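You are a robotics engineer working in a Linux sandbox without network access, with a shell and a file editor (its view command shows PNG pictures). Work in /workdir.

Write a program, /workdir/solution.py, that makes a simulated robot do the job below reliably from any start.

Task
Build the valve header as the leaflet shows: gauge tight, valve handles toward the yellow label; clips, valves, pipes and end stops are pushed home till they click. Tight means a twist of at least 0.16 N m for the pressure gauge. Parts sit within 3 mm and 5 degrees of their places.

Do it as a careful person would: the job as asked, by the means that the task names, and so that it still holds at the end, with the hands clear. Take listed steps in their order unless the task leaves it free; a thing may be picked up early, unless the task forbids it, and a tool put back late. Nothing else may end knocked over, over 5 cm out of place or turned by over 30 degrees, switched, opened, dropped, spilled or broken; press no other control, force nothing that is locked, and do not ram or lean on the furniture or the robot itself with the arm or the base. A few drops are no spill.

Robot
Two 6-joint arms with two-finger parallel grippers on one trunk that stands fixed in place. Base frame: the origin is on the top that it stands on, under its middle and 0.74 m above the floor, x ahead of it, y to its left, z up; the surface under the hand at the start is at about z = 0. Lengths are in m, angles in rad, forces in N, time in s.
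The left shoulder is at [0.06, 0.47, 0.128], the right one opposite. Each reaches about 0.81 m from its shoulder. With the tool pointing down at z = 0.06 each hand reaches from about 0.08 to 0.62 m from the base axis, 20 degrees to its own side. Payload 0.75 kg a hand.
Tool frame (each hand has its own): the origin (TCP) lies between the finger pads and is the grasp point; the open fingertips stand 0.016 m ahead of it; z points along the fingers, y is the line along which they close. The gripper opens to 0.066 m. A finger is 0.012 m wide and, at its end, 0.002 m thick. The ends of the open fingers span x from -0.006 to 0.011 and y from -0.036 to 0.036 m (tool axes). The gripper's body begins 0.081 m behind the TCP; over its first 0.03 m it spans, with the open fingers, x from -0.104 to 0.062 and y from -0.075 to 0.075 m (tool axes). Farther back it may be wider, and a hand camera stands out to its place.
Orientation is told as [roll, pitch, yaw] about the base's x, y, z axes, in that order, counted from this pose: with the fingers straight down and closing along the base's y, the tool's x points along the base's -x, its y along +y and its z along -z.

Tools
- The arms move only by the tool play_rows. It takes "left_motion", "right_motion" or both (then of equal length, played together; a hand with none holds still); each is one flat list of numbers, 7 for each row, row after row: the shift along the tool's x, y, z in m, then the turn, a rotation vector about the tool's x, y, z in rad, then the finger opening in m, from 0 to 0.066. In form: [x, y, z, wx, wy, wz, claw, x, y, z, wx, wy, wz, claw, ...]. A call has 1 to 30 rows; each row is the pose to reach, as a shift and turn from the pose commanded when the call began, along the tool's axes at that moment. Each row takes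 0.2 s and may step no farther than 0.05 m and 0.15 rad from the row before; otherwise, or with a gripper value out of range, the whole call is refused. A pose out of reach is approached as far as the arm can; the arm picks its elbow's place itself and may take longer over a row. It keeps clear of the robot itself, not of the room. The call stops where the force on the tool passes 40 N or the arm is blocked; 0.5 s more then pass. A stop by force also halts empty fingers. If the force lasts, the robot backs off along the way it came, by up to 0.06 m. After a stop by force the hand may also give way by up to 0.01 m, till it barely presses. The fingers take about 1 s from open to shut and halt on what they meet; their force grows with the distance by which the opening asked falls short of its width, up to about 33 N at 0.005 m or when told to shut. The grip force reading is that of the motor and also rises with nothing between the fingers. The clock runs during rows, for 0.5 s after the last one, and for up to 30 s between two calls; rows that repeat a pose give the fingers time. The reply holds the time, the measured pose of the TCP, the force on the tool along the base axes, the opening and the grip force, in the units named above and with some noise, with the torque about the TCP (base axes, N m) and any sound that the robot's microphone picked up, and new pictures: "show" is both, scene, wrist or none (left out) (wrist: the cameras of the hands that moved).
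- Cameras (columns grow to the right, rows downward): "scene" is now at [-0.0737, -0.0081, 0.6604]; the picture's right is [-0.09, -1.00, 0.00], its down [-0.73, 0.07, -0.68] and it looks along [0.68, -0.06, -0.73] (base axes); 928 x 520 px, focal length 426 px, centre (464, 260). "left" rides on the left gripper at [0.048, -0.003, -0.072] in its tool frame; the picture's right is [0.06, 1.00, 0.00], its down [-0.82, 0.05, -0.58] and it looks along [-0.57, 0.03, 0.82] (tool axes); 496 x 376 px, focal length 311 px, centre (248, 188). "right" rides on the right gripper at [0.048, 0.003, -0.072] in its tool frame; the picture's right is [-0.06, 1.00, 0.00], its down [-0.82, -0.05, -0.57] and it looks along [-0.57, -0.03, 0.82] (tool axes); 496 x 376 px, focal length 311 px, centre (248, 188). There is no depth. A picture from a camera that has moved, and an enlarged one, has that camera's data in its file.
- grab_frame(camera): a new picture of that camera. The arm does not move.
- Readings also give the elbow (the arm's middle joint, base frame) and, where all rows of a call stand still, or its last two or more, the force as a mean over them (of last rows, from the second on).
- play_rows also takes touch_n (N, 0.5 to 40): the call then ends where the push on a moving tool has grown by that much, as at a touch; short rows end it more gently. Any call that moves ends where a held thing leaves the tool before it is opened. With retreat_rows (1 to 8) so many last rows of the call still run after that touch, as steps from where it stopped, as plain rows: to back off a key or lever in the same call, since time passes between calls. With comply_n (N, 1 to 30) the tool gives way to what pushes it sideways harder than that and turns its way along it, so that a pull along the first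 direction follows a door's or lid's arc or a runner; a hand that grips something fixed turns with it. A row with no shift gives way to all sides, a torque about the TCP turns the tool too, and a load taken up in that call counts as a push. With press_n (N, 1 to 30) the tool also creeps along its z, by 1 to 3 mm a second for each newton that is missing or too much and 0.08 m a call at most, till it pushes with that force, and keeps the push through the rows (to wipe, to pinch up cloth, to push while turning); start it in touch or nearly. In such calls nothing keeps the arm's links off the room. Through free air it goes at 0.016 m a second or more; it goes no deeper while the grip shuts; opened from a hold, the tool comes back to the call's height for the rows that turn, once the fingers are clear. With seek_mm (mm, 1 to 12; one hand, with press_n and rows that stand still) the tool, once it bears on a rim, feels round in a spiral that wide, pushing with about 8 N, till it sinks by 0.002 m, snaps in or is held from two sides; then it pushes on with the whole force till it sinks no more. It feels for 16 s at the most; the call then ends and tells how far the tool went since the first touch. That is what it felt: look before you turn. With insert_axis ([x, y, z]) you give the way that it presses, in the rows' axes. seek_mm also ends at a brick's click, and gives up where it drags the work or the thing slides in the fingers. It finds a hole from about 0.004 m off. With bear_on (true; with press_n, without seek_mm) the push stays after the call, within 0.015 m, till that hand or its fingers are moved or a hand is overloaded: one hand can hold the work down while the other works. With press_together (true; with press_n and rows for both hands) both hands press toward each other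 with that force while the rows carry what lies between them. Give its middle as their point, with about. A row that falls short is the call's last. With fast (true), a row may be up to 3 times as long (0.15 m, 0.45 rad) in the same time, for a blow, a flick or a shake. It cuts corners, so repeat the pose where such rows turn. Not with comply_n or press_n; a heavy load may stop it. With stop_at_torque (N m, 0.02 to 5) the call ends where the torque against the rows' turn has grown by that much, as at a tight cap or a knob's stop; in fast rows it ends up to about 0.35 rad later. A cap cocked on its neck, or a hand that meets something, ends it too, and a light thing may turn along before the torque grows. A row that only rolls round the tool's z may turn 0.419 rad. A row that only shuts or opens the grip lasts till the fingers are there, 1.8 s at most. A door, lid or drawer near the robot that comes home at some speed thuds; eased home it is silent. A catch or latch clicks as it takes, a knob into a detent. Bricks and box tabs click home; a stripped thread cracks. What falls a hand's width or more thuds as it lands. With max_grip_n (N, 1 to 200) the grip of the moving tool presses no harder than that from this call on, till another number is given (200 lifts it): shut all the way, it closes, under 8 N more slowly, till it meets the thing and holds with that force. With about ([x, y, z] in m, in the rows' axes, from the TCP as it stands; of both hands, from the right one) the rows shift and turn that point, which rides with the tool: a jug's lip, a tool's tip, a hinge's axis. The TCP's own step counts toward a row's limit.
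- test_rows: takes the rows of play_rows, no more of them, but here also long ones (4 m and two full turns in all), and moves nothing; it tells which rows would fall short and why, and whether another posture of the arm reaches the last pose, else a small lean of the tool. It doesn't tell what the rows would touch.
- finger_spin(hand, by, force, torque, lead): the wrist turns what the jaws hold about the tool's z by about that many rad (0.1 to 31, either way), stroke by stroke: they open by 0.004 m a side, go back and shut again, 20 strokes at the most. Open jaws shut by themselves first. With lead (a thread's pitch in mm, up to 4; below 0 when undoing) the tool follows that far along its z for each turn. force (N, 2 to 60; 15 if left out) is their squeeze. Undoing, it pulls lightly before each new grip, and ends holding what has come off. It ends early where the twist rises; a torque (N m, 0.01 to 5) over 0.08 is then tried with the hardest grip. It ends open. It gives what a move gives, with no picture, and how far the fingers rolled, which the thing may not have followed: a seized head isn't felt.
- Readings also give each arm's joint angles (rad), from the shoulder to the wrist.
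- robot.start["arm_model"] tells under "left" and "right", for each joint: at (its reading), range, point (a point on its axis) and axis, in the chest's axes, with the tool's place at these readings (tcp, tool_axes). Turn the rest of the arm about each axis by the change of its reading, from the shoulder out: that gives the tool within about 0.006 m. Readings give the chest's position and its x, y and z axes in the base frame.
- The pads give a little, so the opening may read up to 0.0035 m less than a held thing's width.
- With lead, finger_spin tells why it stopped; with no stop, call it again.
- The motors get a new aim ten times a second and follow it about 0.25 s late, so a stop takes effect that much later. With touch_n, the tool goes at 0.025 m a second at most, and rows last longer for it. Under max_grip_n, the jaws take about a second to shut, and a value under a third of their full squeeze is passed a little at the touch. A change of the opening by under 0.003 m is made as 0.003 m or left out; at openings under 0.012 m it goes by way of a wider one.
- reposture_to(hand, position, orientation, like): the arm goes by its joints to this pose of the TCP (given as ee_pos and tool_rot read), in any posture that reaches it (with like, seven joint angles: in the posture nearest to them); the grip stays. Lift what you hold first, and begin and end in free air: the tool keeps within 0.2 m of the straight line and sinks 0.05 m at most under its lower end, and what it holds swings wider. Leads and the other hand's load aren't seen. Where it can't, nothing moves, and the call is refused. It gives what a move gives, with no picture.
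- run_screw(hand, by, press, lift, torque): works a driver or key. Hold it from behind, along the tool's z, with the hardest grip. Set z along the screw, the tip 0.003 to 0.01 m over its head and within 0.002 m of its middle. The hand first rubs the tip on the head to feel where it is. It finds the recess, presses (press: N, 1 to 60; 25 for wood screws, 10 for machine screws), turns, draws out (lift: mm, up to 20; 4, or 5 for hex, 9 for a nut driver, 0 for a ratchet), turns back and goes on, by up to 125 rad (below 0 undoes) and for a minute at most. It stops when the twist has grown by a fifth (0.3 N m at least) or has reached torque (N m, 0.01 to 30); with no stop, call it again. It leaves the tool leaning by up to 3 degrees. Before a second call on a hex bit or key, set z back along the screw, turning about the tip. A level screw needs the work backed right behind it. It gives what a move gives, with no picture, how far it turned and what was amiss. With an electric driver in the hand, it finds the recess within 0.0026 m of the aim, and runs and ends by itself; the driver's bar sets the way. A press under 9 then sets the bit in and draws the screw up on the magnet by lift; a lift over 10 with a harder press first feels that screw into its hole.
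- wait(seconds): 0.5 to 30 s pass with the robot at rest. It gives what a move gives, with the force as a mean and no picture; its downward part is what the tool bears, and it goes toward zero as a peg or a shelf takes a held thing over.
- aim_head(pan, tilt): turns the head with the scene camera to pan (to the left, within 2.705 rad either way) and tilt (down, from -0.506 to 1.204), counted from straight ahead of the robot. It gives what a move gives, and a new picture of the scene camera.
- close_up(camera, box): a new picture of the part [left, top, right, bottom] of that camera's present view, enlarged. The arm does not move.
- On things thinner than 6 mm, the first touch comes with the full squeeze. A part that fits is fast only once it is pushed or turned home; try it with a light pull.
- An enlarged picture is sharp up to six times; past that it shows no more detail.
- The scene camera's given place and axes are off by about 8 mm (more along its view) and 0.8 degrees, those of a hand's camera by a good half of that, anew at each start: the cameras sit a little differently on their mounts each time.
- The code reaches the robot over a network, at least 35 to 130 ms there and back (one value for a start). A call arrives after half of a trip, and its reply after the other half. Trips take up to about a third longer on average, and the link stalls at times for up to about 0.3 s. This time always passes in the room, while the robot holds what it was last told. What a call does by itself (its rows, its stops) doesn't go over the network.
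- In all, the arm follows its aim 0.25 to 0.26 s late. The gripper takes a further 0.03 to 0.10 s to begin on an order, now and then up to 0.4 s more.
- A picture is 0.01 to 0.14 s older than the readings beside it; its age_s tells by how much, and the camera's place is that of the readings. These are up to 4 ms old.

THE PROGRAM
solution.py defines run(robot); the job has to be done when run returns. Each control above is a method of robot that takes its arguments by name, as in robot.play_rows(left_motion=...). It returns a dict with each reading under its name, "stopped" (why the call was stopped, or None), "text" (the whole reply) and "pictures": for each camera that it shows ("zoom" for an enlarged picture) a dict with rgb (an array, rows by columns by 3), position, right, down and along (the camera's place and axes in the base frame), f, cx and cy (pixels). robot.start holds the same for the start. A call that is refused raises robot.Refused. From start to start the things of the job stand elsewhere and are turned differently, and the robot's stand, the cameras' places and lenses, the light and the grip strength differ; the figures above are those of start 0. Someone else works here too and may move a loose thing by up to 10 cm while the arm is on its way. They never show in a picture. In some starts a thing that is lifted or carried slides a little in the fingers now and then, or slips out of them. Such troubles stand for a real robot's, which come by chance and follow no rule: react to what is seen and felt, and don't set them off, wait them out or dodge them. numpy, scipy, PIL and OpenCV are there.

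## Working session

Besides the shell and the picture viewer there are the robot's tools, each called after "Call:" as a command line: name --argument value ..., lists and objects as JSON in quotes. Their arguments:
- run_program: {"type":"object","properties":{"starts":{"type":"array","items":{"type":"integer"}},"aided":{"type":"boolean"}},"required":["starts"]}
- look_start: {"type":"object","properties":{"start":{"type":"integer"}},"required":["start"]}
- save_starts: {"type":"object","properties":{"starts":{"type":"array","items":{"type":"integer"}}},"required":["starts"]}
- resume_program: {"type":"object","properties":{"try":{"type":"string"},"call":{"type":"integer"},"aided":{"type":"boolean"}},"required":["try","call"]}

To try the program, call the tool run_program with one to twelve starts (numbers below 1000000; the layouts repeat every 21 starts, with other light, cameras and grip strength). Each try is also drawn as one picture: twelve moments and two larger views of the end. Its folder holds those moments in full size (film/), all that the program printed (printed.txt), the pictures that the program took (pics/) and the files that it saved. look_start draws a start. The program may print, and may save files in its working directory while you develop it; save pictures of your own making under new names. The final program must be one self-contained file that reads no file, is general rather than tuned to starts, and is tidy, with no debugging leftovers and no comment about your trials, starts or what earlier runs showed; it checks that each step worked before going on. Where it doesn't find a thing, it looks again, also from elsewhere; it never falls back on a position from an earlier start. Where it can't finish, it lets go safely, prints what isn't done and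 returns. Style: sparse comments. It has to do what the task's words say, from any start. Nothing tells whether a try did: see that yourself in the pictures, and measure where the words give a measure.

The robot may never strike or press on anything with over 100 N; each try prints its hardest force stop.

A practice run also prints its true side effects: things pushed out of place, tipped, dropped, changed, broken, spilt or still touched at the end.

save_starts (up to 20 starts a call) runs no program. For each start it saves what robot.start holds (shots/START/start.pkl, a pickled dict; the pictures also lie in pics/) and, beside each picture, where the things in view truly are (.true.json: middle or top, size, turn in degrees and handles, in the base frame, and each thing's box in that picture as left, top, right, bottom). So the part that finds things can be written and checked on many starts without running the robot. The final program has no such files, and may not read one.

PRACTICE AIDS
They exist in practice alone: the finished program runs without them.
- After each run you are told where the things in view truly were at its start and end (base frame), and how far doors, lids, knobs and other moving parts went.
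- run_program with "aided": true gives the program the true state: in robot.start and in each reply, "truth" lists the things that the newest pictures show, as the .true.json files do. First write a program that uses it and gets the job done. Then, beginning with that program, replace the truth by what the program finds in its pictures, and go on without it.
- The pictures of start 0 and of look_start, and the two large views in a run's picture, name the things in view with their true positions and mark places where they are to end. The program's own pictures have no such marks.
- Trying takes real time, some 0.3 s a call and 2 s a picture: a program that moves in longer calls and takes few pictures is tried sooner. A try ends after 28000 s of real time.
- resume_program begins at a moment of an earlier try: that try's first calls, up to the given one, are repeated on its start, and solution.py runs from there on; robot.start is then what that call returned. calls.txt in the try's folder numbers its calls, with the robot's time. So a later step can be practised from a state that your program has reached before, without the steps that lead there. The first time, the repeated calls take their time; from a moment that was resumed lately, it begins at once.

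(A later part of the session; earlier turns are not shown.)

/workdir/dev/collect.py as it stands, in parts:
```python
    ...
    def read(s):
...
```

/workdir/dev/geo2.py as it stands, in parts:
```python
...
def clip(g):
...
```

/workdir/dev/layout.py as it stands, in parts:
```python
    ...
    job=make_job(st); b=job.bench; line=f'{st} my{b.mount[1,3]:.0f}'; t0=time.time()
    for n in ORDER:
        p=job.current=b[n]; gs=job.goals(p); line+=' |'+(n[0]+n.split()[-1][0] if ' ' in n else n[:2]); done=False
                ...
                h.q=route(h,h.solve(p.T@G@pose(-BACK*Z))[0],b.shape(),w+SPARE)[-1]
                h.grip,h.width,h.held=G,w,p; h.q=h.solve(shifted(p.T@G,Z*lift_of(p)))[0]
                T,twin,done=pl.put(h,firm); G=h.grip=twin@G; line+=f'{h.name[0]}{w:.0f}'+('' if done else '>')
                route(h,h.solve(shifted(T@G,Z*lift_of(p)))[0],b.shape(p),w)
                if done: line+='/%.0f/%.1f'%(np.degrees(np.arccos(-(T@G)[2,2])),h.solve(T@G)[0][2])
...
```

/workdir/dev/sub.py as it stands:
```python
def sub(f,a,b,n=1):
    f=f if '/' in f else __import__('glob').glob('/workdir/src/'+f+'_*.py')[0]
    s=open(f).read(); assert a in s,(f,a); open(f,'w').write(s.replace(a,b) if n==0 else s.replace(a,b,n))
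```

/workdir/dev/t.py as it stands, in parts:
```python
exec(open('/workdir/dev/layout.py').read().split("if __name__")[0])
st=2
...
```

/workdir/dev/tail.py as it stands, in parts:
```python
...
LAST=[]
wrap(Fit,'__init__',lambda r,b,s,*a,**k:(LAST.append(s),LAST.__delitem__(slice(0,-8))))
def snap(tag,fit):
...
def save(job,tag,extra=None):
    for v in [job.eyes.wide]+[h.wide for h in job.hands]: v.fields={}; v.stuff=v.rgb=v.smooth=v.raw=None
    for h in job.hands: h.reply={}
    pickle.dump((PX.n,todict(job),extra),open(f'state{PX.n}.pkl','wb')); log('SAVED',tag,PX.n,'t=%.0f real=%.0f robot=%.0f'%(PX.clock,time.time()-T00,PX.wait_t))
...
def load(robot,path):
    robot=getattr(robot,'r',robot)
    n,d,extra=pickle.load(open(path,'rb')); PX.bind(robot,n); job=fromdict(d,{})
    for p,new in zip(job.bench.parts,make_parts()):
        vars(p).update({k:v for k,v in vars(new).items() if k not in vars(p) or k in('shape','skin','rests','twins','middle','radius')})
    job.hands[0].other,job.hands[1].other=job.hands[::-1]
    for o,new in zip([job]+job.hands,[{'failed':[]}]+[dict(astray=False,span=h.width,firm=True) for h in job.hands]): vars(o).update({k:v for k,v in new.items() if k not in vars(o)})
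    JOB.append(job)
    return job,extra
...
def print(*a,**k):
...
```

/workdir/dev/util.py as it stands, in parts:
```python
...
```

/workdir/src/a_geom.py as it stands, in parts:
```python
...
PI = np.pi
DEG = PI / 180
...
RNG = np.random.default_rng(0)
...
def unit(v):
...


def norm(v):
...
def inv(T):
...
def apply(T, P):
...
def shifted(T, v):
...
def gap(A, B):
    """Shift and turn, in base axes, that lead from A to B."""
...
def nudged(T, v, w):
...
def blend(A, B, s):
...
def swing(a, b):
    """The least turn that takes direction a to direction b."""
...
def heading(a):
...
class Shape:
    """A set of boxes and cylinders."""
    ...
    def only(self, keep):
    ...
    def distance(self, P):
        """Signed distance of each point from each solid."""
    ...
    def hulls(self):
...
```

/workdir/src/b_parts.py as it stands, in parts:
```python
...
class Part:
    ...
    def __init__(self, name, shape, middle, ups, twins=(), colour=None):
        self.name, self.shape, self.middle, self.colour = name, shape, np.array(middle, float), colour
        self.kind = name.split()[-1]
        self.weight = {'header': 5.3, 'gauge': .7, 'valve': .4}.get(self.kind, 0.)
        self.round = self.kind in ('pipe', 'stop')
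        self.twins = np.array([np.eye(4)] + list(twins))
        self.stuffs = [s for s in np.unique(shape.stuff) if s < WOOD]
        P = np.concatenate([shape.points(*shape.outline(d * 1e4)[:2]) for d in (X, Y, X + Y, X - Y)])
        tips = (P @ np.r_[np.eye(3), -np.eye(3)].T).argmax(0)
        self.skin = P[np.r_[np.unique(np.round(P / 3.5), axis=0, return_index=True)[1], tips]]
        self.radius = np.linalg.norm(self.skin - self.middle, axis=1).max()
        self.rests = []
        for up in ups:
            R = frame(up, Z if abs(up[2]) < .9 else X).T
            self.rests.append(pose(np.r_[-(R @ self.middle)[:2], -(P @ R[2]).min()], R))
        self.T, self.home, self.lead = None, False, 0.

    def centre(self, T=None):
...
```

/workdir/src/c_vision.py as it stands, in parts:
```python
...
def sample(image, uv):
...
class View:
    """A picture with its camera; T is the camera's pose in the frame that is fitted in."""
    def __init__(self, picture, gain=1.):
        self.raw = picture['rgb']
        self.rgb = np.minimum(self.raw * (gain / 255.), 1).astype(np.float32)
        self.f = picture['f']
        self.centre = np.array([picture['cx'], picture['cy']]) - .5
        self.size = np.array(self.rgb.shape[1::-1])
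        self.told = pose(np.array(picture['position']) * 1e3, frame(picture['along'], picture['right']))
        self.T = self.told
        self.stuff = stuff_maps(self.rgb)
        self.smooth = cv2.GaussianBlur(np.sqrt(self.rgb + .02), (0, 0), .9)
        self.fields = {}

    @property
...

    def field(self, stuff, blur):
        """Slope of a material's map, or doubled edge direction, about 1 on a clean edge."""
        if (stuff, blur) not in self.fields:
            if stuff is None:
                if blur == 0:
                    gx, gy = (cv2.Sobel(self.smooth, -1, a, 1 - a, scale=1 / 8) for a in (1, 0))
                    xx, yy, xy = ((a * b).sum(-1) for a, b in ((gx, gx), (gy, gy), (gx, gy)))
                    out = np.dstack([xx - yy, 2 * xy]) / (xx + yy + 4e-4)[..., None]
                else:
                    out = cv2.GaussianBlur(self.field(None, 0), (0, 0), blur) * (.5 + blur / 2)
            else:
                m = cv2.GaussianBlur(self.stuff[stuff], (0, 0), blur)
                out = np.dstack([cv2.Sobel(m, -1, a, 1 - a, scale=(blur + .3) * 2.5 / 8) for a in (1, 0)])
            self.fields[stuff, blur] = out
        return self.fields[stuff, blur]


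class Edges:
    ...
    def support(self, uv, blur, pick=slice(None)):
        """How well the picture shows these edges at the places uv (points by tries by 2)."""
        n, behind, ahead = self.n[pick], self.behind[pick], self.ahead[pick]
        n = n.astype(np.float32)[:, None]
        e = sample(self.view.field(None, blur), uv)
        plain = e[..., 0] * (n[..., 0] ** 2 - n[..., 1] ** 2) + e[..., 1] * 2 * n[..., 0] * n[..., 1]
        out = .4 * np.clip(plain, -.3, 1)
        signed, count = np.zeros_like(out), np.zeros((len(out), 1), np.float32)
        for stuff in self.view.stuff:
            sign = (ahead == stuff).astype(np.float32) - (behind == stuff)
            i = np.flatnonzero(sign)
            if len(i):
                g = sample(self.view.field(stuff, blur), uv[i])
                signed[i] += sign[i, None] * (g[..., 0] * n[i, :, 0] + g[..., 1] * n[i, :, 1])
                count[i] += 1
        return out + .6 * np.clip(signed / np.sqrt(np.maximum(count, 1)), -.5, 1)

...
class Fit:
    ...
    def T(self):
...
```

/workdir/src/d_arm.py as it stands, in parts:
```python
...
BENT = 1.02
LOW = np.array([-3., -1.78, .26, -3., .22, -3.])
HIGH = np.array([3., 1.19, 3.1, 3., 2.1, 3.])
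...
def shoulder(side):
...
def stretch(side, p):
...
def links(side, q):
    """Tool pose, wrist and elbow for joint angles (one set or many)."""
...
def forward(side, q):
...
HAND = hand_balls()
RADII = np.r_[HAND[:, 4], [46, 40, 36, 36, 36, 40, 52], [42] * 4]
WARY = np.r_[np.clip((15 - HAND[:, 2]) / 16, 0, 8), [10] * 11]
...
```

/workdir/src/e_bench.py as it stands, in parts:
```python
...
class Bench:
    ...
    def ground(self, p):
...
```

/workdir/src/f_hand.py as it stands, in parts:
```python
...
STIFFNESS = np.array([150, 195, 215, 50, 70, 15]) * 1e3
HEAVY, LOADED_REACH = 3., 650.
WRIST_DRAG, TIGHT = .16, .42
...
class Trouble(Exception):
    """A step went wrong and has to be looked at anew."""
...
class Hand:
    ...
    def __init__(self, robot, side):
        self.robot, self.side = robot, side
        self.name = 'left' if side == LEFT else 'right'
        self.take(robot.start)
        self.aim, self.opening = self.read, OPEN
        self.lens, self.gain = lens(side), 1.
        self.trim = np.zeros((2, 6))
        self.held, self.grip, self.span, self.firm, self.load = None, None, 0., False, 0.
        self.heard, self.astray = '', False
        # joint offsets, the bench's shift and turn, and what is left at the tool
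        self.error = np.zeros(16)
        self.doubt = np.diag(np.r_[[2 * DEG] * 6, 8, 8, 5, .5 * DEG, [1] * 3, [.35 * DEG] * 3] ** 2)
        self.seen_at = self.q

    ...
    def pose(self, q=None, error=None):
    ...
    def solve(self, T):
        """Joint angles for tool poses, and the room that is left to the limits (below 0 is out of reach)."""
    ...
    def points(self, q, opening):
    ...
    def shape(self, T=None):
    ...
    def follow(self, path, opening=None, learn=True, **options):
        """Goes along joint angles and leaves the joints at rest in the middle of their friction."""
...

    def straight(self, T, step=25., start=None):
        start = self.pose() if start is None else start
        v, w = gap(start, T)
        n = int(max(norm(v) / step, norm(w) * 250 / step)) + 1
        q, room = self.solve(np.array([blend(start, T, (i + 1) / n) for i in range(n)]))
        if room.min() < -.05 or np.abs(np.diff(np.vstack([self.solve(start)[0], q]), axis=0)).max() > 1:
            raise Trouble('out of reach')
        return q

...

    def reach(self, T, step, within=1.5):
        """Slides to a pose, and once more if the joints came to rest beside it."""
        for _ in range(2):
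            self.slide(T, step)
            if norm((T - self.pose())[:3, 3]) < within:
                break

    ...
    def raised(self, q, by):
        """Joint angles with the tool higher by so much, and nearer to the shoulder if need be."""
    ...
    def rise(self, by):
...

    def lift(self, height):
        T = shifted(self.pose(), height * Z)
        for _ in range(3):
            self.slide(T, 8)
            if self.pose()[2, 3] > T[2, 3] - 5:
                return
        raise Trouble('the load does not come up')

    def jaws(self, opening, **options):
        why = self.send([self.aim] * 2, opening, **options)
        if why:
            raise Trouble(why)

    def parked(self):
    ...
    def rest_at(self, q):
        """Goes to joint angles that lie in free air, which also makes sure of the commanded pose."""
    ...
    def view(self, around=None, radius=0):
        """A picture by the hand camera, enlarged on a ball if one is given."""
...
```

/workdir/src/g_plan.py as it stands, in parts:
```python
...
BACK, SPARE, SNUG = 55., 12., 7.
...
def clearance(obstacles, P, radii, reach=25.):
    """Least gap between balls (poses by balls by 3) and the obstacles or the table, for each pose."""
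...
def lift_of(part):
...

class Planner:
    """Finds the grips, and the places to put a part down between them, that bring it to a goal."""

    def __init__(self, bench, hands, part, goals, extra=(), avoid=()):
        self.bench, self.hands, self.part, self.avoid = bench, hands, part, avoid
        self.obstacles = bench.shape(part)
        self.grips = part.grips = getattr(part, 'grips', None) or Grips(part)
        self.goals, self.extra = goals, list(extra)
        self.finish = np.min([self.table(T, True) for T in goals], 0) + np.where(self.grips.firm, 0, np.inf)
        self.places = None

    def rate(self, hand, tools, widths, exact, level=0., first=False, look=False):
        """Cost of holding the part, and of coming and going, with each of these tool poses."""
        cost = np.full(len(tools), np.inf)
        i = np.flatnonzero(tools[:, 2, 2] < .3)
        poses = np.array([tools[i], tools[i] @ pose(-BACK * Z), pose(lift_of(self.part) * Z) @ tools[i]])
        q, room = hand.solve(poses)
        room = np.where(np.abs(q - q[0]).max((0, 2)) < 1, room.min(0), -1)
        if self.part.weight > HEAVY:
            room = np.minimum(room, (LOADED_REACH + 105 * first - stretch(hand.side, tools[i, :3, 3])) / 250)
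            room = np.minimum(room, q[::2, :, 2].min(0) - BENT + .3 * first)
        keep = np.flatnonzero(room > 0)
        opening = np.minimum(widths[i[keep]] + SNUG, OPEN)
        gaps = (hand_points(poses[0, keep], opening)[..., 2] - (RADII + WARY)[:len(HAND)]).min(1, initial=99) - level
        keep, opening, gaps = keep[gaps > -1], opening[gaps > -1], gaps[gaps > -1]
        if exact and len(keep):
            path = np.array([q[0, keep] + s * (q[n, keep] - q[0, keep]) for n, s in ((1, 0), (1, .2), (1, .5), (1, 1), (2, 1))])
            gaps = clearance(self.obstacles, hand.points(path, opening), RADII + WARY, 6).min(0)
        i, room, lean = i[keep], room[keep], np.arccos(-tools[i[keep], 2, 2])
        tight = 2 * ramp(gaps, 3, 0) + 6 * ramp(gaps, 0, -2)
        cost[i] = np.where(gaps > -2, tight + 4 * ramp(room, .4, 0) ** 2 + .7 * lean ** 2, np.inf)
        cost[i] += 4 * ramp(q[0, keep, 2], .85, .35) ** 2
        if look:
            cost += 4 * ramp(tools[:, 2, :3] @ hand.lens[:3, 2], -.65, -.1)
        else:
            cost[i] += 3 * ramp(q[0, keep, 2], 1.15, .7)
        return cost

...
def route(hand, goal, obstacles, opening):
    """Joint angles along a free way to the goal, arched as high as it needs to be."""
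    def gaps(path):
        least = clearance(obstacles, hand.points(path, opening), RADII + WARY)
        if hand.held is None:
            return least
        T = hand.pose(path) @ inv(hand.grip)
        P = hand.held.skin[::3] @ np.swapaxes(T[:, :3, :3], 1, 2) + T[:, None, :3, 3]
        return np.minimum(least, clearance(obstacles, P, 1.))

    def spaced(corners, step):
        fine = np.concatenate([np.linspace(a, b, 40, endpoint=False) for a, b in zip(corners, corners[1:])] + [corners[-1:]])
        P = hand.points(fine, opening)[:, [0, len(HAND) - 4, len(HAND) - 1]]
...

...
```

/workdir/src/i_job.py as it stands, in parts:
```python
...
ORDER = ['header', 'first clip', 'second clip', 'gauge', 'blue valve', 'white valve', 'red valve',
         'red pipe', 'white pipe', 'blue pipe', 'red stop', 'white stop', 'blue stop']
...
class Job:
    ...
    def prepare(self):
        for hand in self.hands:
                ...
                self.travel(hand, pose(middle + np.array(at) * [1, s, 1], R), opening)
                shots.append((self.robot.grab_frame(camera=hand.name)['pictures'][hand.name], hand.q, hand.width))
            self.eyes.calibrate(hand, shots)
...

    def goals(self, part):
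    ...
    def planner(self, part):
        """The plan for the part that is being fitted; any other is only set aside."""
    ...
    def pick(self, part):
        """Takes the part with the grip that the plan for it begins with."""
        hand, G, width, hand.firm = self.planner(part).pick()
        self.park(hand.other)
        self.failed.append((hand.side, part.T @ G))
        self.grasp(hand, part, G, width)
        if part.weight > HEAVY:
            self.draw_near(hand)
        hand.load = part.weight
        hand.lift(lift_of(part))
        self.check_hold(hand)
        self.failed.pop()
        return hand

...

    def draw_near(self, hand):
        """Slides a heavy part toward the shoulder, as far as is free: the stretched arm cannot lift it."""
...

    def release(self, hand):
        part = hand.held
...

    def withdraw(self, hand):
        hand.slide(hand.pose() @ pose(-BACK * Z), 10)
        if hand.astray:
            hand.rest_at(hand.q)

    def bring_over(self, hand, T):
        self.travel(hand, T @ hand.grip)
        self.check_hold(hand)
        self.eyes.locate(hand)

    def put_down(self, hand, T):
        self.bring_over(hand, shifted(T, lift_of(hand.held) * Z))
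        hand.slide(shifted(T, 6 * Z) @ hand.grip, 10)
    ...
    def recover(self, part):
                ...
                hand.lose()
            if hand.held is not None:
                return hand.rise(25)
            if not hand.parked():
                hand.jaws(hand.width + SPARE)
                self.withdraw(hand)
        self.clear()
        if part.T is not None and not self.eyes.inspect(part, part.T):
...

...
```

View /workdir/view/a.png

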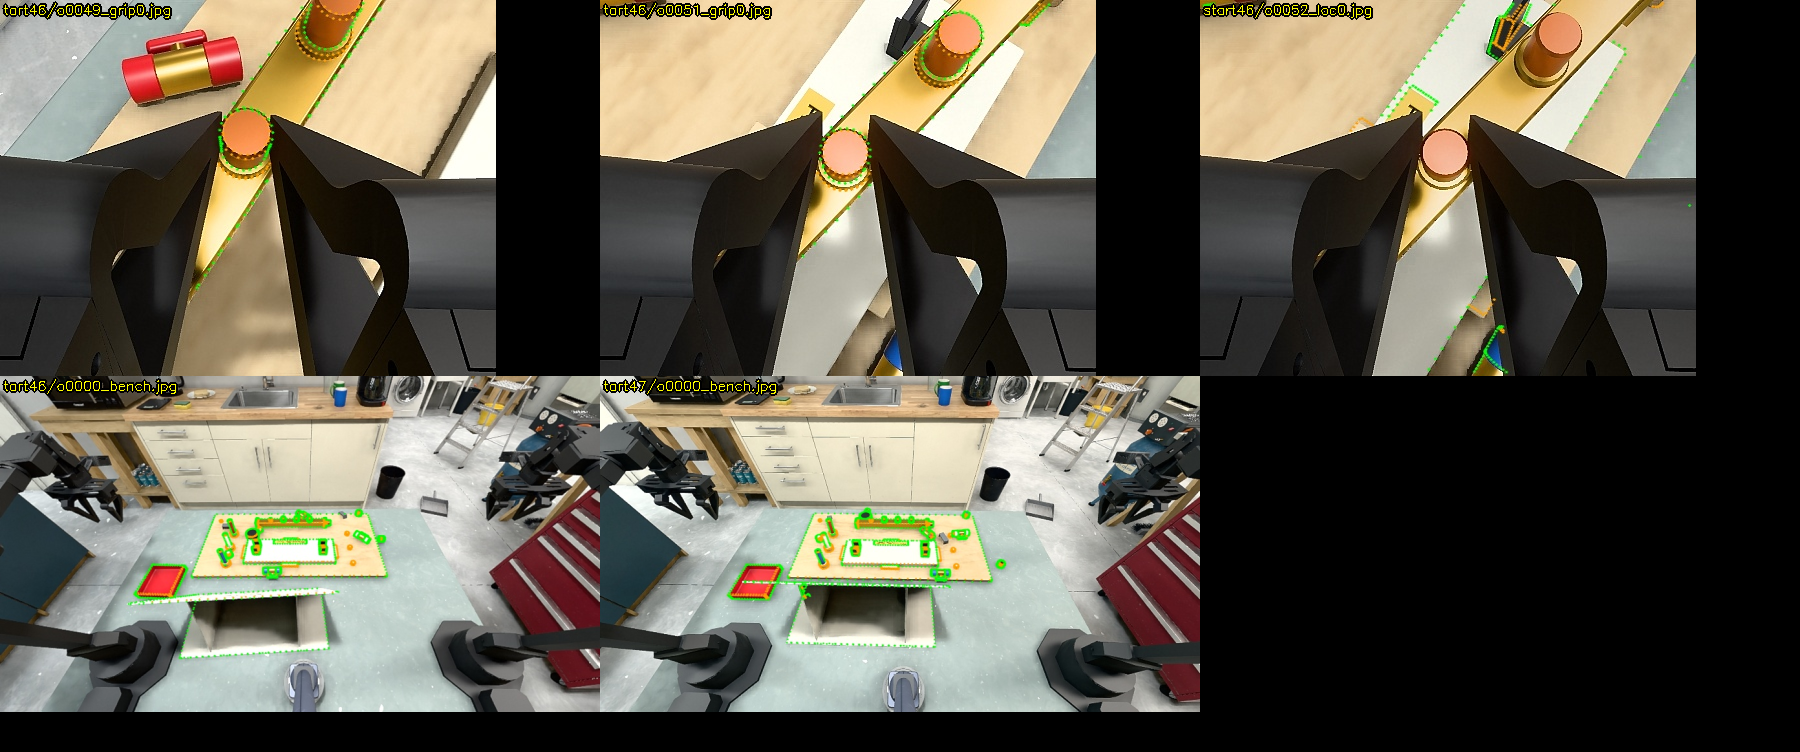

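```bash
cd /workdir; cat > /tmp/t3.py <<'E'
exec(open('/workdir/dev/util.py').read())
rows=[]
for f in sorted(glob.glob('runs/*/servo.pkl')):
    F=open(f,'rb'); k=0
    while True:
        try: d=pickle.load(F)
        except Exception: break
        if d['load']>3:
            s=d['side']; qe=d['path'][-1]; T,w,e=links(s,qe); dz=forward(s,d['q'])[2,3]-T[2,3]
            up=(qe-d['path'][-min(4,len(d['path']))])[1] if len(d['path'])>1 else (qe-d['q0'])[1]
            if up<-.003:
                rows.append((stretch(s,T[:3,3]),stretch(s,w),stretch(s,e),qe[1],qe[2],dz,(d['cmd']-d['q'])[1],(d['cmd']-d['q'])[2],f.split('/')[1],s))
for r in sorted(rows,key=lambda r:r[0]+r[1]+r[2]): print('tool %.0f wrist %.0f elbow %.0f q1 %.2f q2 %.2f dz %.1f lag1 %.3f lag2 %.3f'%r[:8],*r[8:])
E
python3 /tmp/t3.py
```

```text
tool 287 wrist 234 elbow 4 q1 -0.21 q2 2.44 dz -0.1 lag1 -0.016 lag2 -0.015 035_start1 1
tool 287 wrist 243 elbow 11 q1 -0.16 q2 2.42 dz -0.1 lag1 -0.016 lag2 -0.017 031_start1 1
tool 435 wrist 315 elbow 90 q1 0.10 q2 2.19 dz -0.7 lag1 -0.029 lag2 -0.015 037_start44 1
tool 471 wrist 425 elbow 158 q1 0.35 q2 1.70 dz 1.0 lag1 -0.034 lag2 -0.010 037_start52 -1
tool 567 wrist 430 elbow 146 q1 0.30 q2 1.60 dz 1.0 lag1 -0.034 lag2 -0.021 037_start46 -1
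tool 566 wrist 427 elbow 164 q1 0.37 q2 1.70 dz -1.1 lag1 -0.036 lag2 -0.019 037_start60 1
tool 559 wrist 441 elbow 162 q1 0.36 q2 1.59 dz -1.8 lag1 -0.038 lag2 -0.017 031_start9 -1
tool 560 wrist 441 elbow 162 q1 0.36 q2 1.59 dz -0.2 lag1 -0.035 lag2 -0.018 030_start9 -1
tool 566 wrist 434 elbow 162 q1 0.36 q2 1.64 dz 0.1 lag1 -0.036 lag2 -0.020 031_start7 -1
tool 568 wrist 440 elbow 160 q1 0.35 q2 1.59 dz -0.7 lag1 -0.034 lag2 -0.026 031_start7 -1
tool 571 wrist 440 elbow 163 q1 0.36 q2 1.60 dz -4.0 lag1 -0.038 lag2 -0.026 037_start49 -1
tool 571 wrist 440 elbow 166 q1 0.38 q2 1.61 dz 2.4 lag1 -0.033 lag2 -0.022 037_start49 -1
tool 569 wrist 443 elbow 166 q1 0.38 q2 1.59 dz 2.4 lag1 -0.032 lag2 -0.020 037_start60 1
tool 568 wrist 444 elbow 167 q1 0.38 q2 1.58 dz -3.8 lag1 -0.038 lag2 -0.025 035_start18 1
tool 560 wrist 460 elbow 178 q1 0.43 q2 1.50 dz -1.5 lag1 -0.032 lag2 -0.027 037_start51 -1
tool 561 wrist 461 elbow 182 q1 0.44 q2 1.51 dz 1.2 lag1 -0.034 lag2 -0.021 037_start51 -1
tool 568 wrist 463 elbow 180 q1 0.43 q2 1.48 dz -3.1 lag1 -0.036 lag2 -0.025 031_start0 -1
tool 570 wrist 465 elbow 182 q1 0.44 q2 1.47 dz 0.1 lag1 -0.033 lag2 -0.024 035_start0 -1
tool 569 wrist 464 elbow 184 q1 0.45 q2 1.49 dz -0.2 lag1 -0.037 lag2 -0.019 035_start0 -1
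tool 557 wrist 486 elbow 198 q1 0.50 q2 1.35 dz 0.9 lag1 -0.034 lag2 -0.022 035_start19 -1
tool 611 wrist 462 elbow 189 q1 0.47 q2 1.53 dz -1.5 lag1 -0.040 lag2 -0.023 022_start2 1
tool 607 wrist 475 elbow 193 q1 0.49 q2 1.44 dz -1.4 lag1 -0.041 lag2 -0.025 037_start44 1
tool 607 wrist 475 elbow 197 q1 0.50 q2 1.46 dz 1.0 lag1 -0.039 lag2 -0.021 037_start44 1
tool 607 wrist 477 elbow 195 q1 0.49 q2 1.42 dz -2.2 lag1 -0.046 lag2 -0.015 037_start44 1
tool 639 wrist 504 elbow 222 q1 0.61 q2 1.31 dz -0.2 lag1 -0.040 lag2 -0.022 037_start60 1
tool 639 wrist 505 elbow 222 q1 0.61 q2 1.29 dz 2.5 lag1 -0.042 lag2 -0.011 031_start9 -1
tool 639 wrist 505 elbow 222 q1 0.61 q2 1.29 dz 2.0 lag1 -0.044 lag2 -0.011 030_start9 -1
tool 654 wrist 498 elbow 224 q1 0.63 q2 1.37 dz -0.0 lag1 -0.043 lag2 -0.021 022_start2 1
tool 641 wrist 523 elbow 235 q1 0.68 q2 1.17 dz 1.0 lag1 -0.041 lag2 -0.017 037_start51 -1
tool 650 wrist 526 elbow 237 q1 0.69 q2 1.15 dz 1.1 lag1 -0.046 lag2 -0.010 031_start0 -1
tool 650 wrist 526 elbow 237 q1 0.69 q2 1.15 dz -1.0 lag1 -0.041 lag2 -0.024 035_start0 -1
tool 657 wrist 522 elbow 235 q1 0.68 q2 1.19 dz -0.1 lag1 -0.045 lag2 -0.014 035_start18 1
tool 658 wrist 522 elbow 235 q1 0.68 q2 1.19 dz 0.5 lag1 -0.039 lag2 -0.022 037_start46 -1
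tool 660 wrist 526 elbow 238 q1 0.69 q2 1.16 dz 1.0 lag1 -0.043 lag2 -0.019 031_start1 1
tool 661 wrist 526 elbow 238 q1 0.69 q2 1.16 dz -0.4 lag1 -0.044 lag2 -0.020 035_start1 1
tool 666 wrist 525 elbow 237 q1 0.69 q2 1.16 dz -0.5 lag1 -0.045 lag2 -0.019 031_start7 -1
tool 685 wrist 505 elbow 241 q1 0.71 q2 1.35 dz 0.7 lag1 -0.047 lag2 -0.013 037_start52 -1
tool 656 wrist 535 elbow 242 q1 0.72 q2 1.07 dz -12.3 lag1 -0.080 lag2 -0.010 037_start47 -1
tool 669 wrist 527 elbow 238 q1 0.70 q2 1.15 dz 0.5 lag1 -0.046 lag2 -0.012 037_start49 -1
tool 642 wrist 554 elbow 258 q1 0.81 q2 0.93 dz -0.8 lag1 -0.053 lag2 -0.002 035_start19 -1
tool 673 wrist 539 elbow 247 q1 0.74 q2 1.06 dz -23.9 lag1 -0.081 lag2 -0.017 037_start47 -1
tool 673 wrist 539 elbow 247 q1 0.74 q2 1.06 dz -23.0 lag1 -0.083 lag2 -0.018 037_start47 -1
tool 673 wrist 539 elbow 247 q1 0.74 q2 1.06 dz -21.9 lag1 -0.088 lag2 -0.016 037_start47 -1
tool 672 wrist 542 elbow 248 q1 0.75 q2 1.02 dz -14.0 lag1 -0.082 lag2 -0.015 037_start47 -1
tool 712 wrist 573 elbow 274 q1 0.91 q2 0.72 dz -20.5 lag1 -0.065 lag2 -0.028 014_start2 1
```

```bash
cd /workdir; cat > dev/rep.py <<'E'
exec(open('/workdir/dev/util.py').read())
import types, os
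def episodes(run):
    out=[]; F=open(f'/workdir/runs/{run}/episodes.pkl','rb')
    while True:
        try: e=pickle.load(F); e['run']=run; out.append(e)
        except Exception: return out
def pic(run,d): return dict(d,rgb=cv2.imread(f'/workdir/runs/{run}/'+d['file'])[...,::-1].copy())
class Out(Exception): pass
class Player:
    Refused=KeyError
    def __init__(s,e): s.e=e; s.i=0; s.start=pickle.load(open('/workdir/shots/0/start.pkl','rb'))
    def nxt(s,key):
        if s.i>=len(s.e['pics']): raise Out
        s.i+=1; return {'pictures':{key:pic(s.e['run'],s.e['pics'][s.i-1])}}
    def grab_frame(s,camera): return s.nxt(camera)
    def close_up(s,**k): return s.nxt('zoom')
    def aim_head(s,**k): return s.nxt('scene')
def cam(d):
    if d is None: return None
    v=object.__new__(View); vars(v).update(d); return v
def restore(e):
    L,a,k=pickle.loads(e['head']); job=Job(Player(e)); b=job.bench
    b.board,b.mount=L['board'],L['mount']; b.clutter=[Shape(arrays=c) for c in L['clutter']]
    for p,d in zip(b.parts,L['parts']): vars(p).update(d)
    for h,d in zip(job.hands,L['hands']): vars(h).update(d); h.held=h.held and b[h.held]; h.wide=cam(h.wide)
    vars(job.eyes).update(L['eyes']); job.eyes.wide=cam(job.eyes.wide)
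    def dec(x):
        if x[0]=='View': v=View(pic(e['run'],x[1][0]),x[1][1]); v.T=x[2]; return v
        if x[0]=='Part': return b[x[1]]
        if x[0]=='Hand': return job.hands[x[1]=='right']
        if x[0]=='Shape': return Shape(arrays=x[1])
        if x[0]=='Pic': return pic(e['run'],x[1])
        if x[0]=='List': return [dec(y) for y in x[1]]
        return x[1]
    return job,[dec(x) for x in a],{n:dec(x) for n,x in k.items()}
def replay(e):
    job,a,k=restore(e); return job,a,getattr(job.eyes,e['name'])(*a,**k)
def ep(run,n,name=None): return [e for e in episodes(run) if e['n']==n and name in (None,e['name'])][0]
def things(e):
    t=e['truth'] or []; return t['things'] if isinstance(t,dict) else t
def D(A,B): v,w=gap(A,B); return f'{v.round(1)}{(w/DEG).round(1)}'
E
cat > /tmp/t4.py <<'E'
exec(open('/workdir/dev/rep.py').read())
job,a,r=replay(ep('037_start46',52,'locate')); h=a[0]; p=job.current=h.held
g=job.goals(p)[0]
print(h.q, h.solve(shifted(g,32*Z)@h.grip), h.solve(g@h.grip))
F=open('runs/037_start46/servo.pkl','rb')
while True:
    try: d=pickle.load(F)
    except Exception: break
    if d['load']>3 and len(d['path'])>8:
        for q in d['path']: T=h.pose(q); print(q, T[:3,3].round(), stretch(-1,T[:3,3]).round(), (T[:3,2]*10).round(1))
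E
python3 /tmp/t4.py
```

```text
[0.84 0.33 1.64 0.31 0.43 2.74] (array([ 0.9 ,  0.36,  1.57, -0.07,  0.49, -3.03]), np.float64(-0.033572417408045396)) (array([ 0.9 ,  0.4 ,  1.62, -0.08,  0.4 , -3.02]), np.float64(-0.022033826941657786))
[0.64 0.66 1.19 0.48 0.58 2.44] [572.  31. 106.] 675.0 [ 3.9 -6.1 -6.9]
[0.64 0.65 1.18 0.48 0.59 2.45] [571.  32. 113.] 673.0 [ 3.9 -6.1 -6.9]
[0.64 0.64 1.18 0.47 0.61 2.46] [569.  33. 121.] 671.0 [ 3.8 -6.2 -6.9]
[0.64 0.61 1.18 0.45 0.63 2.48] [566.  35. 136.] 667.0 [ 3.8 -6.2 -6.9]
[0.63 0.56 1.18 0.43 0.67 2.51] [561.  40. 159.] 660.0 [ 3.8 -6.2 -6.9]
[0.63 0.51 1.17 0.39 0.73 2.55] [553.  47. 189.] 650.0 [ 3.9 -6.1 -6.9]
[0.65 0.44 1.19 0.37 0.74 2.58] [542.  48. 218.] 640.0 [ 4.  -6.2 -6.7]
[0.66 0.38 1.22 0.36 0.73 2.61] [527.  48. 246.] 630.0 [ 4.2 -6.4 -6.4]
[0.68 0.31 1.25 0.34 0.72 2.64] [512.  49. 273.] 618.0 [ 4.4 -6.6 -6.1]
[0.7  0.24 1.28 0.32 0.71 2.67] [496.  51. 300.] 605.0 [ 4.6 -6.7 -5.8]
[0.72 0.18 1.32 0.31 0.69 2.69] [479.  54. 326.] 591.0 [ 4.8 -6.9 -5.4]
[0.74 0.14 1.35 0.29 0.68 2.72] [466.  54. 336.] 581.0 [ 4.8 -7.  -5.3]
[0.76 0.16 1.38 0.27 0.67 2.75] [462.  45. 306.] 585.0 [ 4.6 -6.8 -5.7]
[0.78 0.19 1.41 0.25 0.66 2.78] [456.  38. 276.] 587.0 [ 4.3 -6.6 -6.2]
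[0.8  0.22 1.45 0.24 0.65 2.81] [450.  31. 247.] 587.0 [ 4.  -6.4 -6.6]
[0.83 0.25 1.48 0.22 0.63 2.84] [442.  26. 217.] 586.0 [ 3.8 -6.1 -6.9]
[0.84 0.28 1.52 0.22 0.6  2.84] [436.  22. 187.] 585.0 [ 3.6 -6.  -7.2]
[0.84 0.3  1.57 0.25 0.53 2.8 ] [436.  22. 163.] 585.0 [ 3.6 -6.  -7.2]
[0.84 0.31 1.6  0.28 0.48 2.78] [436.  22. 147.] 585.0 [ 3.6 -6.  -7.2]
[0.84 0.32 1.62 0.29 0.46 2.77] [436.  23. 139.] 584.0 [ 3.6 -6.  -7.2]
[0.84 0.33 1.64 0.3  0.43 2.75] [436.  23. 131.] 584.0 [ 3.6 -6.  -7.2]
```

```bash
cd /workdir; cat > /tmp/e5.py <<'E'
exec(open('dev/sub.py').read())
# ---- planner: dragging
sub('g',"""        self.goals, self.extra = goals, list(extra)
""","""        self.goals, self.extra = goals, list(extra)
        self.drags = free_drags(bench, part) if part.weight > HEAVY and all(hand.held is None for hand in hands) else np.zeros((1, 3))
""")
sub('g',"""            room = np.minimum(room, (LOADED_REACH + 105 * first - stretch(hand.side, tools[i, :3, 3])) / 250)
            room = np.minimum(room, q[::2, :, 2].min(0) - BENT + .3 * first)
""","""            far = stretch(hand.side, tools[i, None, :3, 3] + self.drags[:None if first else 1]).min(1)
            room = np.minimum(room - .15 * (not look), (hand.loaded_reach - far) / 150)
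            room = np.minimum(room, q[::2, :, 2].min(0) - BENT + .4 * first)
""")
sub('g','''class Planner:''','''def free_drags(bench, part):
    """The shifts by which a part can be slid in a straight line over what it lies on."""
    near, skin = bench.shape(part), apply(part.T, part.skin[::2])
    near = near.only(near.hulls()[..., 2].max(1) > skin[:, 2].min() + 3).near(part.centre(), part.radius + 170)
    least, out = min(8, near.distance(skin).min() - .5), [np.zeros(3)]
    for a in np.arange(0, 2 * PI, PI / 18) if least > 1 else ():
        for v in np.outer(range(8, 161, 8), heading(a)):
            if near.distance(skin + v).min() < least or bench.ground(part.centre() + v) != bench.ground(part.centre()):
                break
            out.append(v)
    return np.array(out)


class Planner:''')
sub('f',"HEAVY, LOADED_REACH = 3., 650.","HEAVY = 3.")
sub('f',"        self.heard, self.astray = '', False\n","        self.heard, self.astray, self.loaded_reach = '', False, 655.\n")
s=open('src/i_job.py').read()
a=s.index("    def draw_near(self"); b=s.index("    def release(self")
s=s[:a]+'''    def draw_near(self, hand, drags):
        """Slides a heavy part toward the shoulder, as far as is free: the stretched arm cannot lift it."""
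        part, T = hand.held, hand.pose()
        others = self.bench.shape(part)
        cost = np.maximum(stretch(hand.side, T[:3, 3] + drags), hand.loaded_reach - 55) + .15 * np.linalg.norm(drags, axis=1)
        for v in drags[np.argsort(cost)]:
            if not v.any():
                return
            path, room = hand.solve(np.array([shifted(T, s * v) for s in np.linspace(0, 1, 12)] + [shifted(T, v + lift_of(part) * Z)]))
            gaps = clearance(others, hand.points(path, hand.width), RADII + WARY, 1)
            if room.min() > min(room[0], .1) - .02 and np.abs(np.diff(path, axis=0)).max() < .6 and gaps.min() > gaps[0] - 1:
                hand.slide(shifted(T, v), 6)
                part.T = hand.pose() @ inv(hand.grip)
                return

    def raise_part(self, hand):
        """Lifts the gripped part; if it stays down, lets go of it and trusts the arm with less."""
        part, T = hand.held, hand.pose()
        hand.load = part.weight
        if not hand.lift(lift_of(part)):
            if part.weight > HEAVY:
                hand.loaded_reach = max(600., min(hand.loaded_reach, stretch(hand.side, T[:3, 3])) - 20)
            hand.trim[:] = 0
            hand.slide(T, 4)
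            self.release(hand)
            raise Trouble('it does not come up')

'''+s[b:]
s=s.replace("""        hand, G, width, hand.firm = self.planner(part).pick()
""","""        planner = self.planner(part)
        hand, G, width, hand.firm = planner.pick()
""")
s=s.replace("""        if part.weight > HEAVY:
            self.draw_near(hand)
        hand.load = part.weight
        hand.lift(lift_of(part))
""","""        self.draw_near(hand, planner.drags)
        self.raise_part(hand)
""")
a=s.index("    def withdraw(self"); b=s.index("    def bring_over(self")
s=s[:a]+'''    def withdraw(self, hand):
        """Draws the open fingers back from what lies between them."""
        T = hand.pose()
        back, inward = -T[:3, 2], unit((shoulder(hand.side) - T[:3, 3]) * [1, 1, 0])
        for v in (BACK * back, 35 * back, 30 * back + 15 * inward, 30 * Z, 20 * back):
            if hand.can_slide(shifted(T, v)):
                hand.slide(shifted(T, v), 10)
                break
        if hand.astray:
            hand.rest_at(hand.q)

'''+s[b:]
s=s.replace("""            if hand.held is not None:
                return hand.rise(25)
            if not hand.parked():
                hand.jaws(hand.width + SPARE)
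                self.withdraw(hand)
""","""            if hand.held is not None and not hand.load:
                self.release(hand)
            if hand.held is not None:
                return hand.rise(25)
            if hand.astray or clearance(self.bench.shape(), hand.points(hand.q[None], hand.width), RADII)[0] < 12:
                hand.jaws(hand.width + SPARE)
                self.withdraw(hand)
""")
open('src/i_job.py','w').write(s)
sub('b',".get(self.kind, 0.)",".get(self.kind, .1)")
s=open('src/f_hand.py').read()
a=s.index("    def straight(self"); b=s.index("    def reach(self")
s=s[:a]+'''    def straight(self, T, step):
        """Joint angles along the straight line to a pose, or None."""
        start = self.pose()
        v, w = gap(start, T)
        n = int(max(norm(v) / step, norm(w) * 250 / step)) + 1
        q, room = self.solve(np.array([blend(start, T, i / n) for i in range(n + 1)]))
        if room.min() > min(room[0], 0) - .05 and np.abs(np.diff(q, axis=0)).max() < 1:
            return q[1:]

    def can_slide(self, T):
        return self.straight(T, 10) is not None

    def slide(self, T, step, **options):
        path = self.straight(T, step)
        if path is None:
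            raise Trouble('out of reach')
        self.follow(path, **options)

'''+s[b:]
a=s.index("    def lift(self"); b=s.index("    def jaws(self")
s=s[:a]+'''    def lift(self, height):
        T = shifted(self.pose(), height * Z)
        for _ in range(2):
            if self.can_slide(T):
                self.slide(T, 8)
            else:
                self.rise(T[2, 3] - self.pose()[2, 3])
            if self.pose()[2, 3] > T[2, 3] - 5:
                return True

'''+s[b:]
open('src/f_hand.py','w').write(s)
# ---- route
s=open('src/g_plan.py').read()
a=s.index("    def spaced(corners")
s=s[:a]+'''    def levelled(path):
        """Keeps a heavy part from tilting on the way."""
        T = hand.pose(path)
        ups = T[:, :3, :3] @ hand.grip[2, :3]
        want = ups[0] + np.outer(np.linspace(0, 1, len(path)), ups[-1] - ups[0])
        q, room = hand.solve(np.array([nudged(A, 0, swing(a, b)) for A, a, b in zip(T, ups, want)]))
        return q if room.min() > -.03 and np.abs(np.diff(q, axis=0)).max() < .5 else path

    def spaced(corners, step):
        fine = np.concatenate([np.linspace(a, b, 30, endpoint=False) for a, b in zip(corners, corners[1:])] + [corners[-1:]])
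        fine = levelled(fine) if heavy else fine
        P = hand.points(fine, opening)[:, [0, len(HAND) - 4, len(HAND) - 1]]
        way = np.r_[0, np.cumsum(np.linalg.norm(np.diff(P, axis=0), axis=-1).max(1) + 1e-6)]
        at = np.linspace(0, way[-1], int(way[-1] / step) + 2)
        return np.array([np.interp(at, way, joint) for joint in fine.T]).T, at

    def ways():
        yield [start, goal]
        heights = [hand.pose(q)[2, 3] for q in (start, goal)]
        for top in np.arange(min(heights) + 25, 380, 25):
            a, b = (hand.raised(q, max(top - z, 15)) for q, z in zip((start, goal), heights))
            yield [start, a, b, goal]
            yield [start, a, (a + b) / 2 - [0, .25, 0, 0, 0, 0], b, goal]
        for n in range(200):
            if best[1] > -3 - n / 25:
                return
            a, b = (hand.raised(q, RNG.uniform(20, 200)) for q in (start, goal))
            via = [a + s * (b - a) + RNG.normal(size=6) * [.2, .2, .2, .3, .3, .5] - [0, .2, 0, 0, 0, 0]
                   for s in ((.5,), (.15, .85))[n % 2]]
            yield [start, a, *np.clip(via, LOW + [0, 0, .77, 0, 0, 0], HIGH), b, goal]

    start, heavy = hand.q, hand.load > HEAVY
    ends = np.minimum(gaps(np.array([start, goal])).min(), 6) - 3
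    best = -np.inf, -np.inf, None
    for corners in ways():
        path, at = spaced(corners, 12)
        margin = (gaps(path) - np.minimum(ends + np.minimum(at, at[-1] - at) / 5, 16)).min()
        best = max(best, (min(margin, 0) - at[-1] / 100, margin, corners), key=lambda b: b[0])
        if margin > 0:
            break
    path, _ = spaced(best[2], 8)
    if best[1] < -8 and gaps(path).min() < 0:
        raise Trouble('no free way')
    at, i = [], 0
    while i < len(path) - 1:
        i += int(np.clip(1 + min(i, len(path) - 1 - i) / 2.5, 1, 2 if heavy else 5 if hand.held is None else 4))
        at.append(min(i, len(path) - 1))
    return path[at]
'''
s=s.replace("""        least = clearance(obstacles, hand.points(path, opening), RADII + WARY)
        if hand.held is None:""","""        P, n = hand.points(path, opening), len(HAND)
        least = np.minimum(clearance(obstacles, P[:, :n], (RADII + WARY)[:n]), clearance(obstacles, P[:, n:], RADII[n:]))
        if hand.held is None:""")
open('src/g_plan.py','w').write(s)
# ---- smaller fields
sub('c',"""        if (stuff, blur) not in self.fields:
            if stuff is None:
                if blur == 0:
                    gx, gy = (cv2.Sobel(self.smooth, -1, a, 1 - a, scale=1 / 8) for a in (1, 0))
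                    xx, yy, xy = ((a * b).sum(-1) for a, b in ((gx, gx), (gy, gy), (gx, gy)))
                    out = np.dstack([xx - yy, 2 * xy]) / (xx + yy + 4e-4)[..., None]
                else:
                    out = cv2.GaussianBlur(self.field(None, 0), (0, 0), blur) * (.5 + blur / 2)
            else:
                m = cv2.GaussianBlur(self.stuff[stuff], (0, 0), blur)
                out = np.dstack([cv2.Sobel(m, -1, a, 1 - a, scale=(blur + .3) * 2.5 / 8) for a in (1, 0)])
            self.fields[stuff, blur] = out
        return self.fields[stuff, blur]
""","""        k = 1 if blur < 3 else 2 if blur < 6 else 4
        if (stuff, blur) not in self.fields:
            m = self.lines if stuff is None else self.stuff[stuff]
            m = cv2.GaussianBlur(cv2.resize(m, None, fx=1 / k, fy=1 / k, interpolation=cv2.INTER_AREA), (0, 0), blur / k)
            if stuff is not None:
                m = np.dstack([cv2.Sobel(m, -1, a, 1 - a) for a in (1, 0)])
            self.fields[stuff, blur] = m * np.float32(.5 + blur / 2 if stuff is None else (blur + .3) * 2.5 / 8 / k)
        return sample(self.fields[stuff, blur], (uv + .5) / k - .5)
""")
sub('c',"def field(self, stuff, blur):","def field(self, stuff, blur, uv):")
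sub('c',"        self.fields = {}\n","""        gx, gy = (cv2.Sobel(self.smooth, -1, a, 1 - a, scale=1 / 8) for a in (1, 0))
        xx, yy, xy = ((a * b).sum(-1) for a, b in ((gx, gx), (gy, gy), (gx, gy)))
        self.lines = np.dstack([xx - yy, 2 * xy]) / (xx + yy + 4e-4)[..., None]
        self.fields = {}
""")
sub('c',"sample(self.view.field(None, blur), uv)","self.view.field(None, blur, uv)")
sub('c',"sample(self.view.field(stuff, blur), uv[i])","self.view.field(stuff, blur, uv[i])")
sub('dev/tail.py',"v.stuff=v.rgb=v.smooth=v.raw=None","v.stuff=v.rgb=v.smooth=v.raw=v.lines=None")
sub('dev/tail.py',"slice(0,-8)","slice(0,-4)")
sub('dev/tail.py',"dict(astray=False,","dict(astray=False,loaded_reach=655.,")
sub('dev/layout.py',"h.grip,h.width,h.held=G,w,p; h.q=h.solve(shifted(p.T@G,Z*lift_of(p)))[0]","""h.grip,h.width,h.held=G,w,p; h.q=h.solve(p.T@G)[0]; h.follow=lambda path,*a,h=h,**k:setattr(h,'q',path[-1]); job.draw_near(h,pl.drags); h.load=p.weight
                if p.weight>3: line+='[%.0f]'%stretch(h.side,h.pose()[:3,3])
                h.q=h.solve(shifted(p.T@G,Z*lift_of(p)))[0]""")
sub('dev/layout.py',"route(h,h.solve(shifted(T@G,Z*lift_of(p)))[0],b.shape(p),w)","path=route(h,h.solve(shifted(T@G,Z*lift_of(p)))[0],b.shape(p),w); h.load=0\n                if p.weight>3: line+='(z%.0f to %.0f %.0f)'%(h.pose(path)[:,2,3].max(),*T[:2,3])")
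sub('dev/layout.py',"for n in ORDER:","for n in ORDER[:int(__import__('os').environ.get('N',13))]:")
E
python3 /tmp/e5.py; (N=1 python3 dev/layout.py 0 1 2 3 4 5 6 7 8 9 10 > /tmp/l1 2>&1 &) ; N=1 python3 dev/layout.py 11 12 13 14 15 16 17 18 19 20; sleep 8; cat /tmp/l1
```

```text
11 my50 |he 4:[601]l16(z139 to 425 50)/45/1.6 2s
12 my-50 |he 19:[644]r16>(z181 to 542 -482)[475]r25(z249 to 425 -50)/23/1.3 3s
13 my50 |he 10:[622]r16(z142 to 425 50)/56/1.4 2s
14 my50 |he 7:[606]l16(z137 to 425 50)/45/1.7 2s
15 my0 |he 6:[674]l16(z138 to 425 0)/45/1.4 1s
16 my50 |he 6:[636]l16(z138 to 425 50)/45/1.6 2s
17 my-50 |he 18:[668]r16>(z170 to 543 -481)[474]r25(z251 to 425 -50)/23/1.3 3s
18 my0 |he 7:[600]r16(z137 to 425 0)/45/1.6 2s
19 my50 |he 3:[601]l25(z117 to 425 50)/34/1.4 1s
20 my50 |he 12:[600]l16>(z301 to 538 478)[478]l25(z250 to 425 50)/23/1.3 14s
0 my50 |he 4:[601]l16(z139 to 425 50)/45/1.6 1s
1 my-50 |he 14:[627]r16>(z234 to 543 -479)[473]r25(z115 to 425 -50)/23/1.3 4s
2 my50 |he 10:[620]r16(z283 to 425 50)/56/1.4 2s
3 my-50 |he 13:[614]r16>(z238 to 542 -482)[475]r25(z249 to 425 -50)/23/1.3 3s
4 my50 |he 10:[612]r16(z142 to 425 50)/56/1.4 2s
5 my50 |he FAIL(no grip b)[575.  47.  30.] 1s
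6 my-50 |he 14:[611]r16>(z222 to 542 -482)[475]r25(z249 to 425 -50)/23/1.3 3s
7 my50 |he 9:[664]l16(z138 to 425 50)/45/1.7 2s
8 my50 |he 4:[601]l16(z139 to 425 50)/45/1.6 2s
9 my50 |he 4:[601]l16(z139 to 425 50)/45/1.6 2s
10 my50 |he 18:[628]l16>(z240 to 538 478)[478]l25(z250 to 425 50)/23/1.3 3s
```

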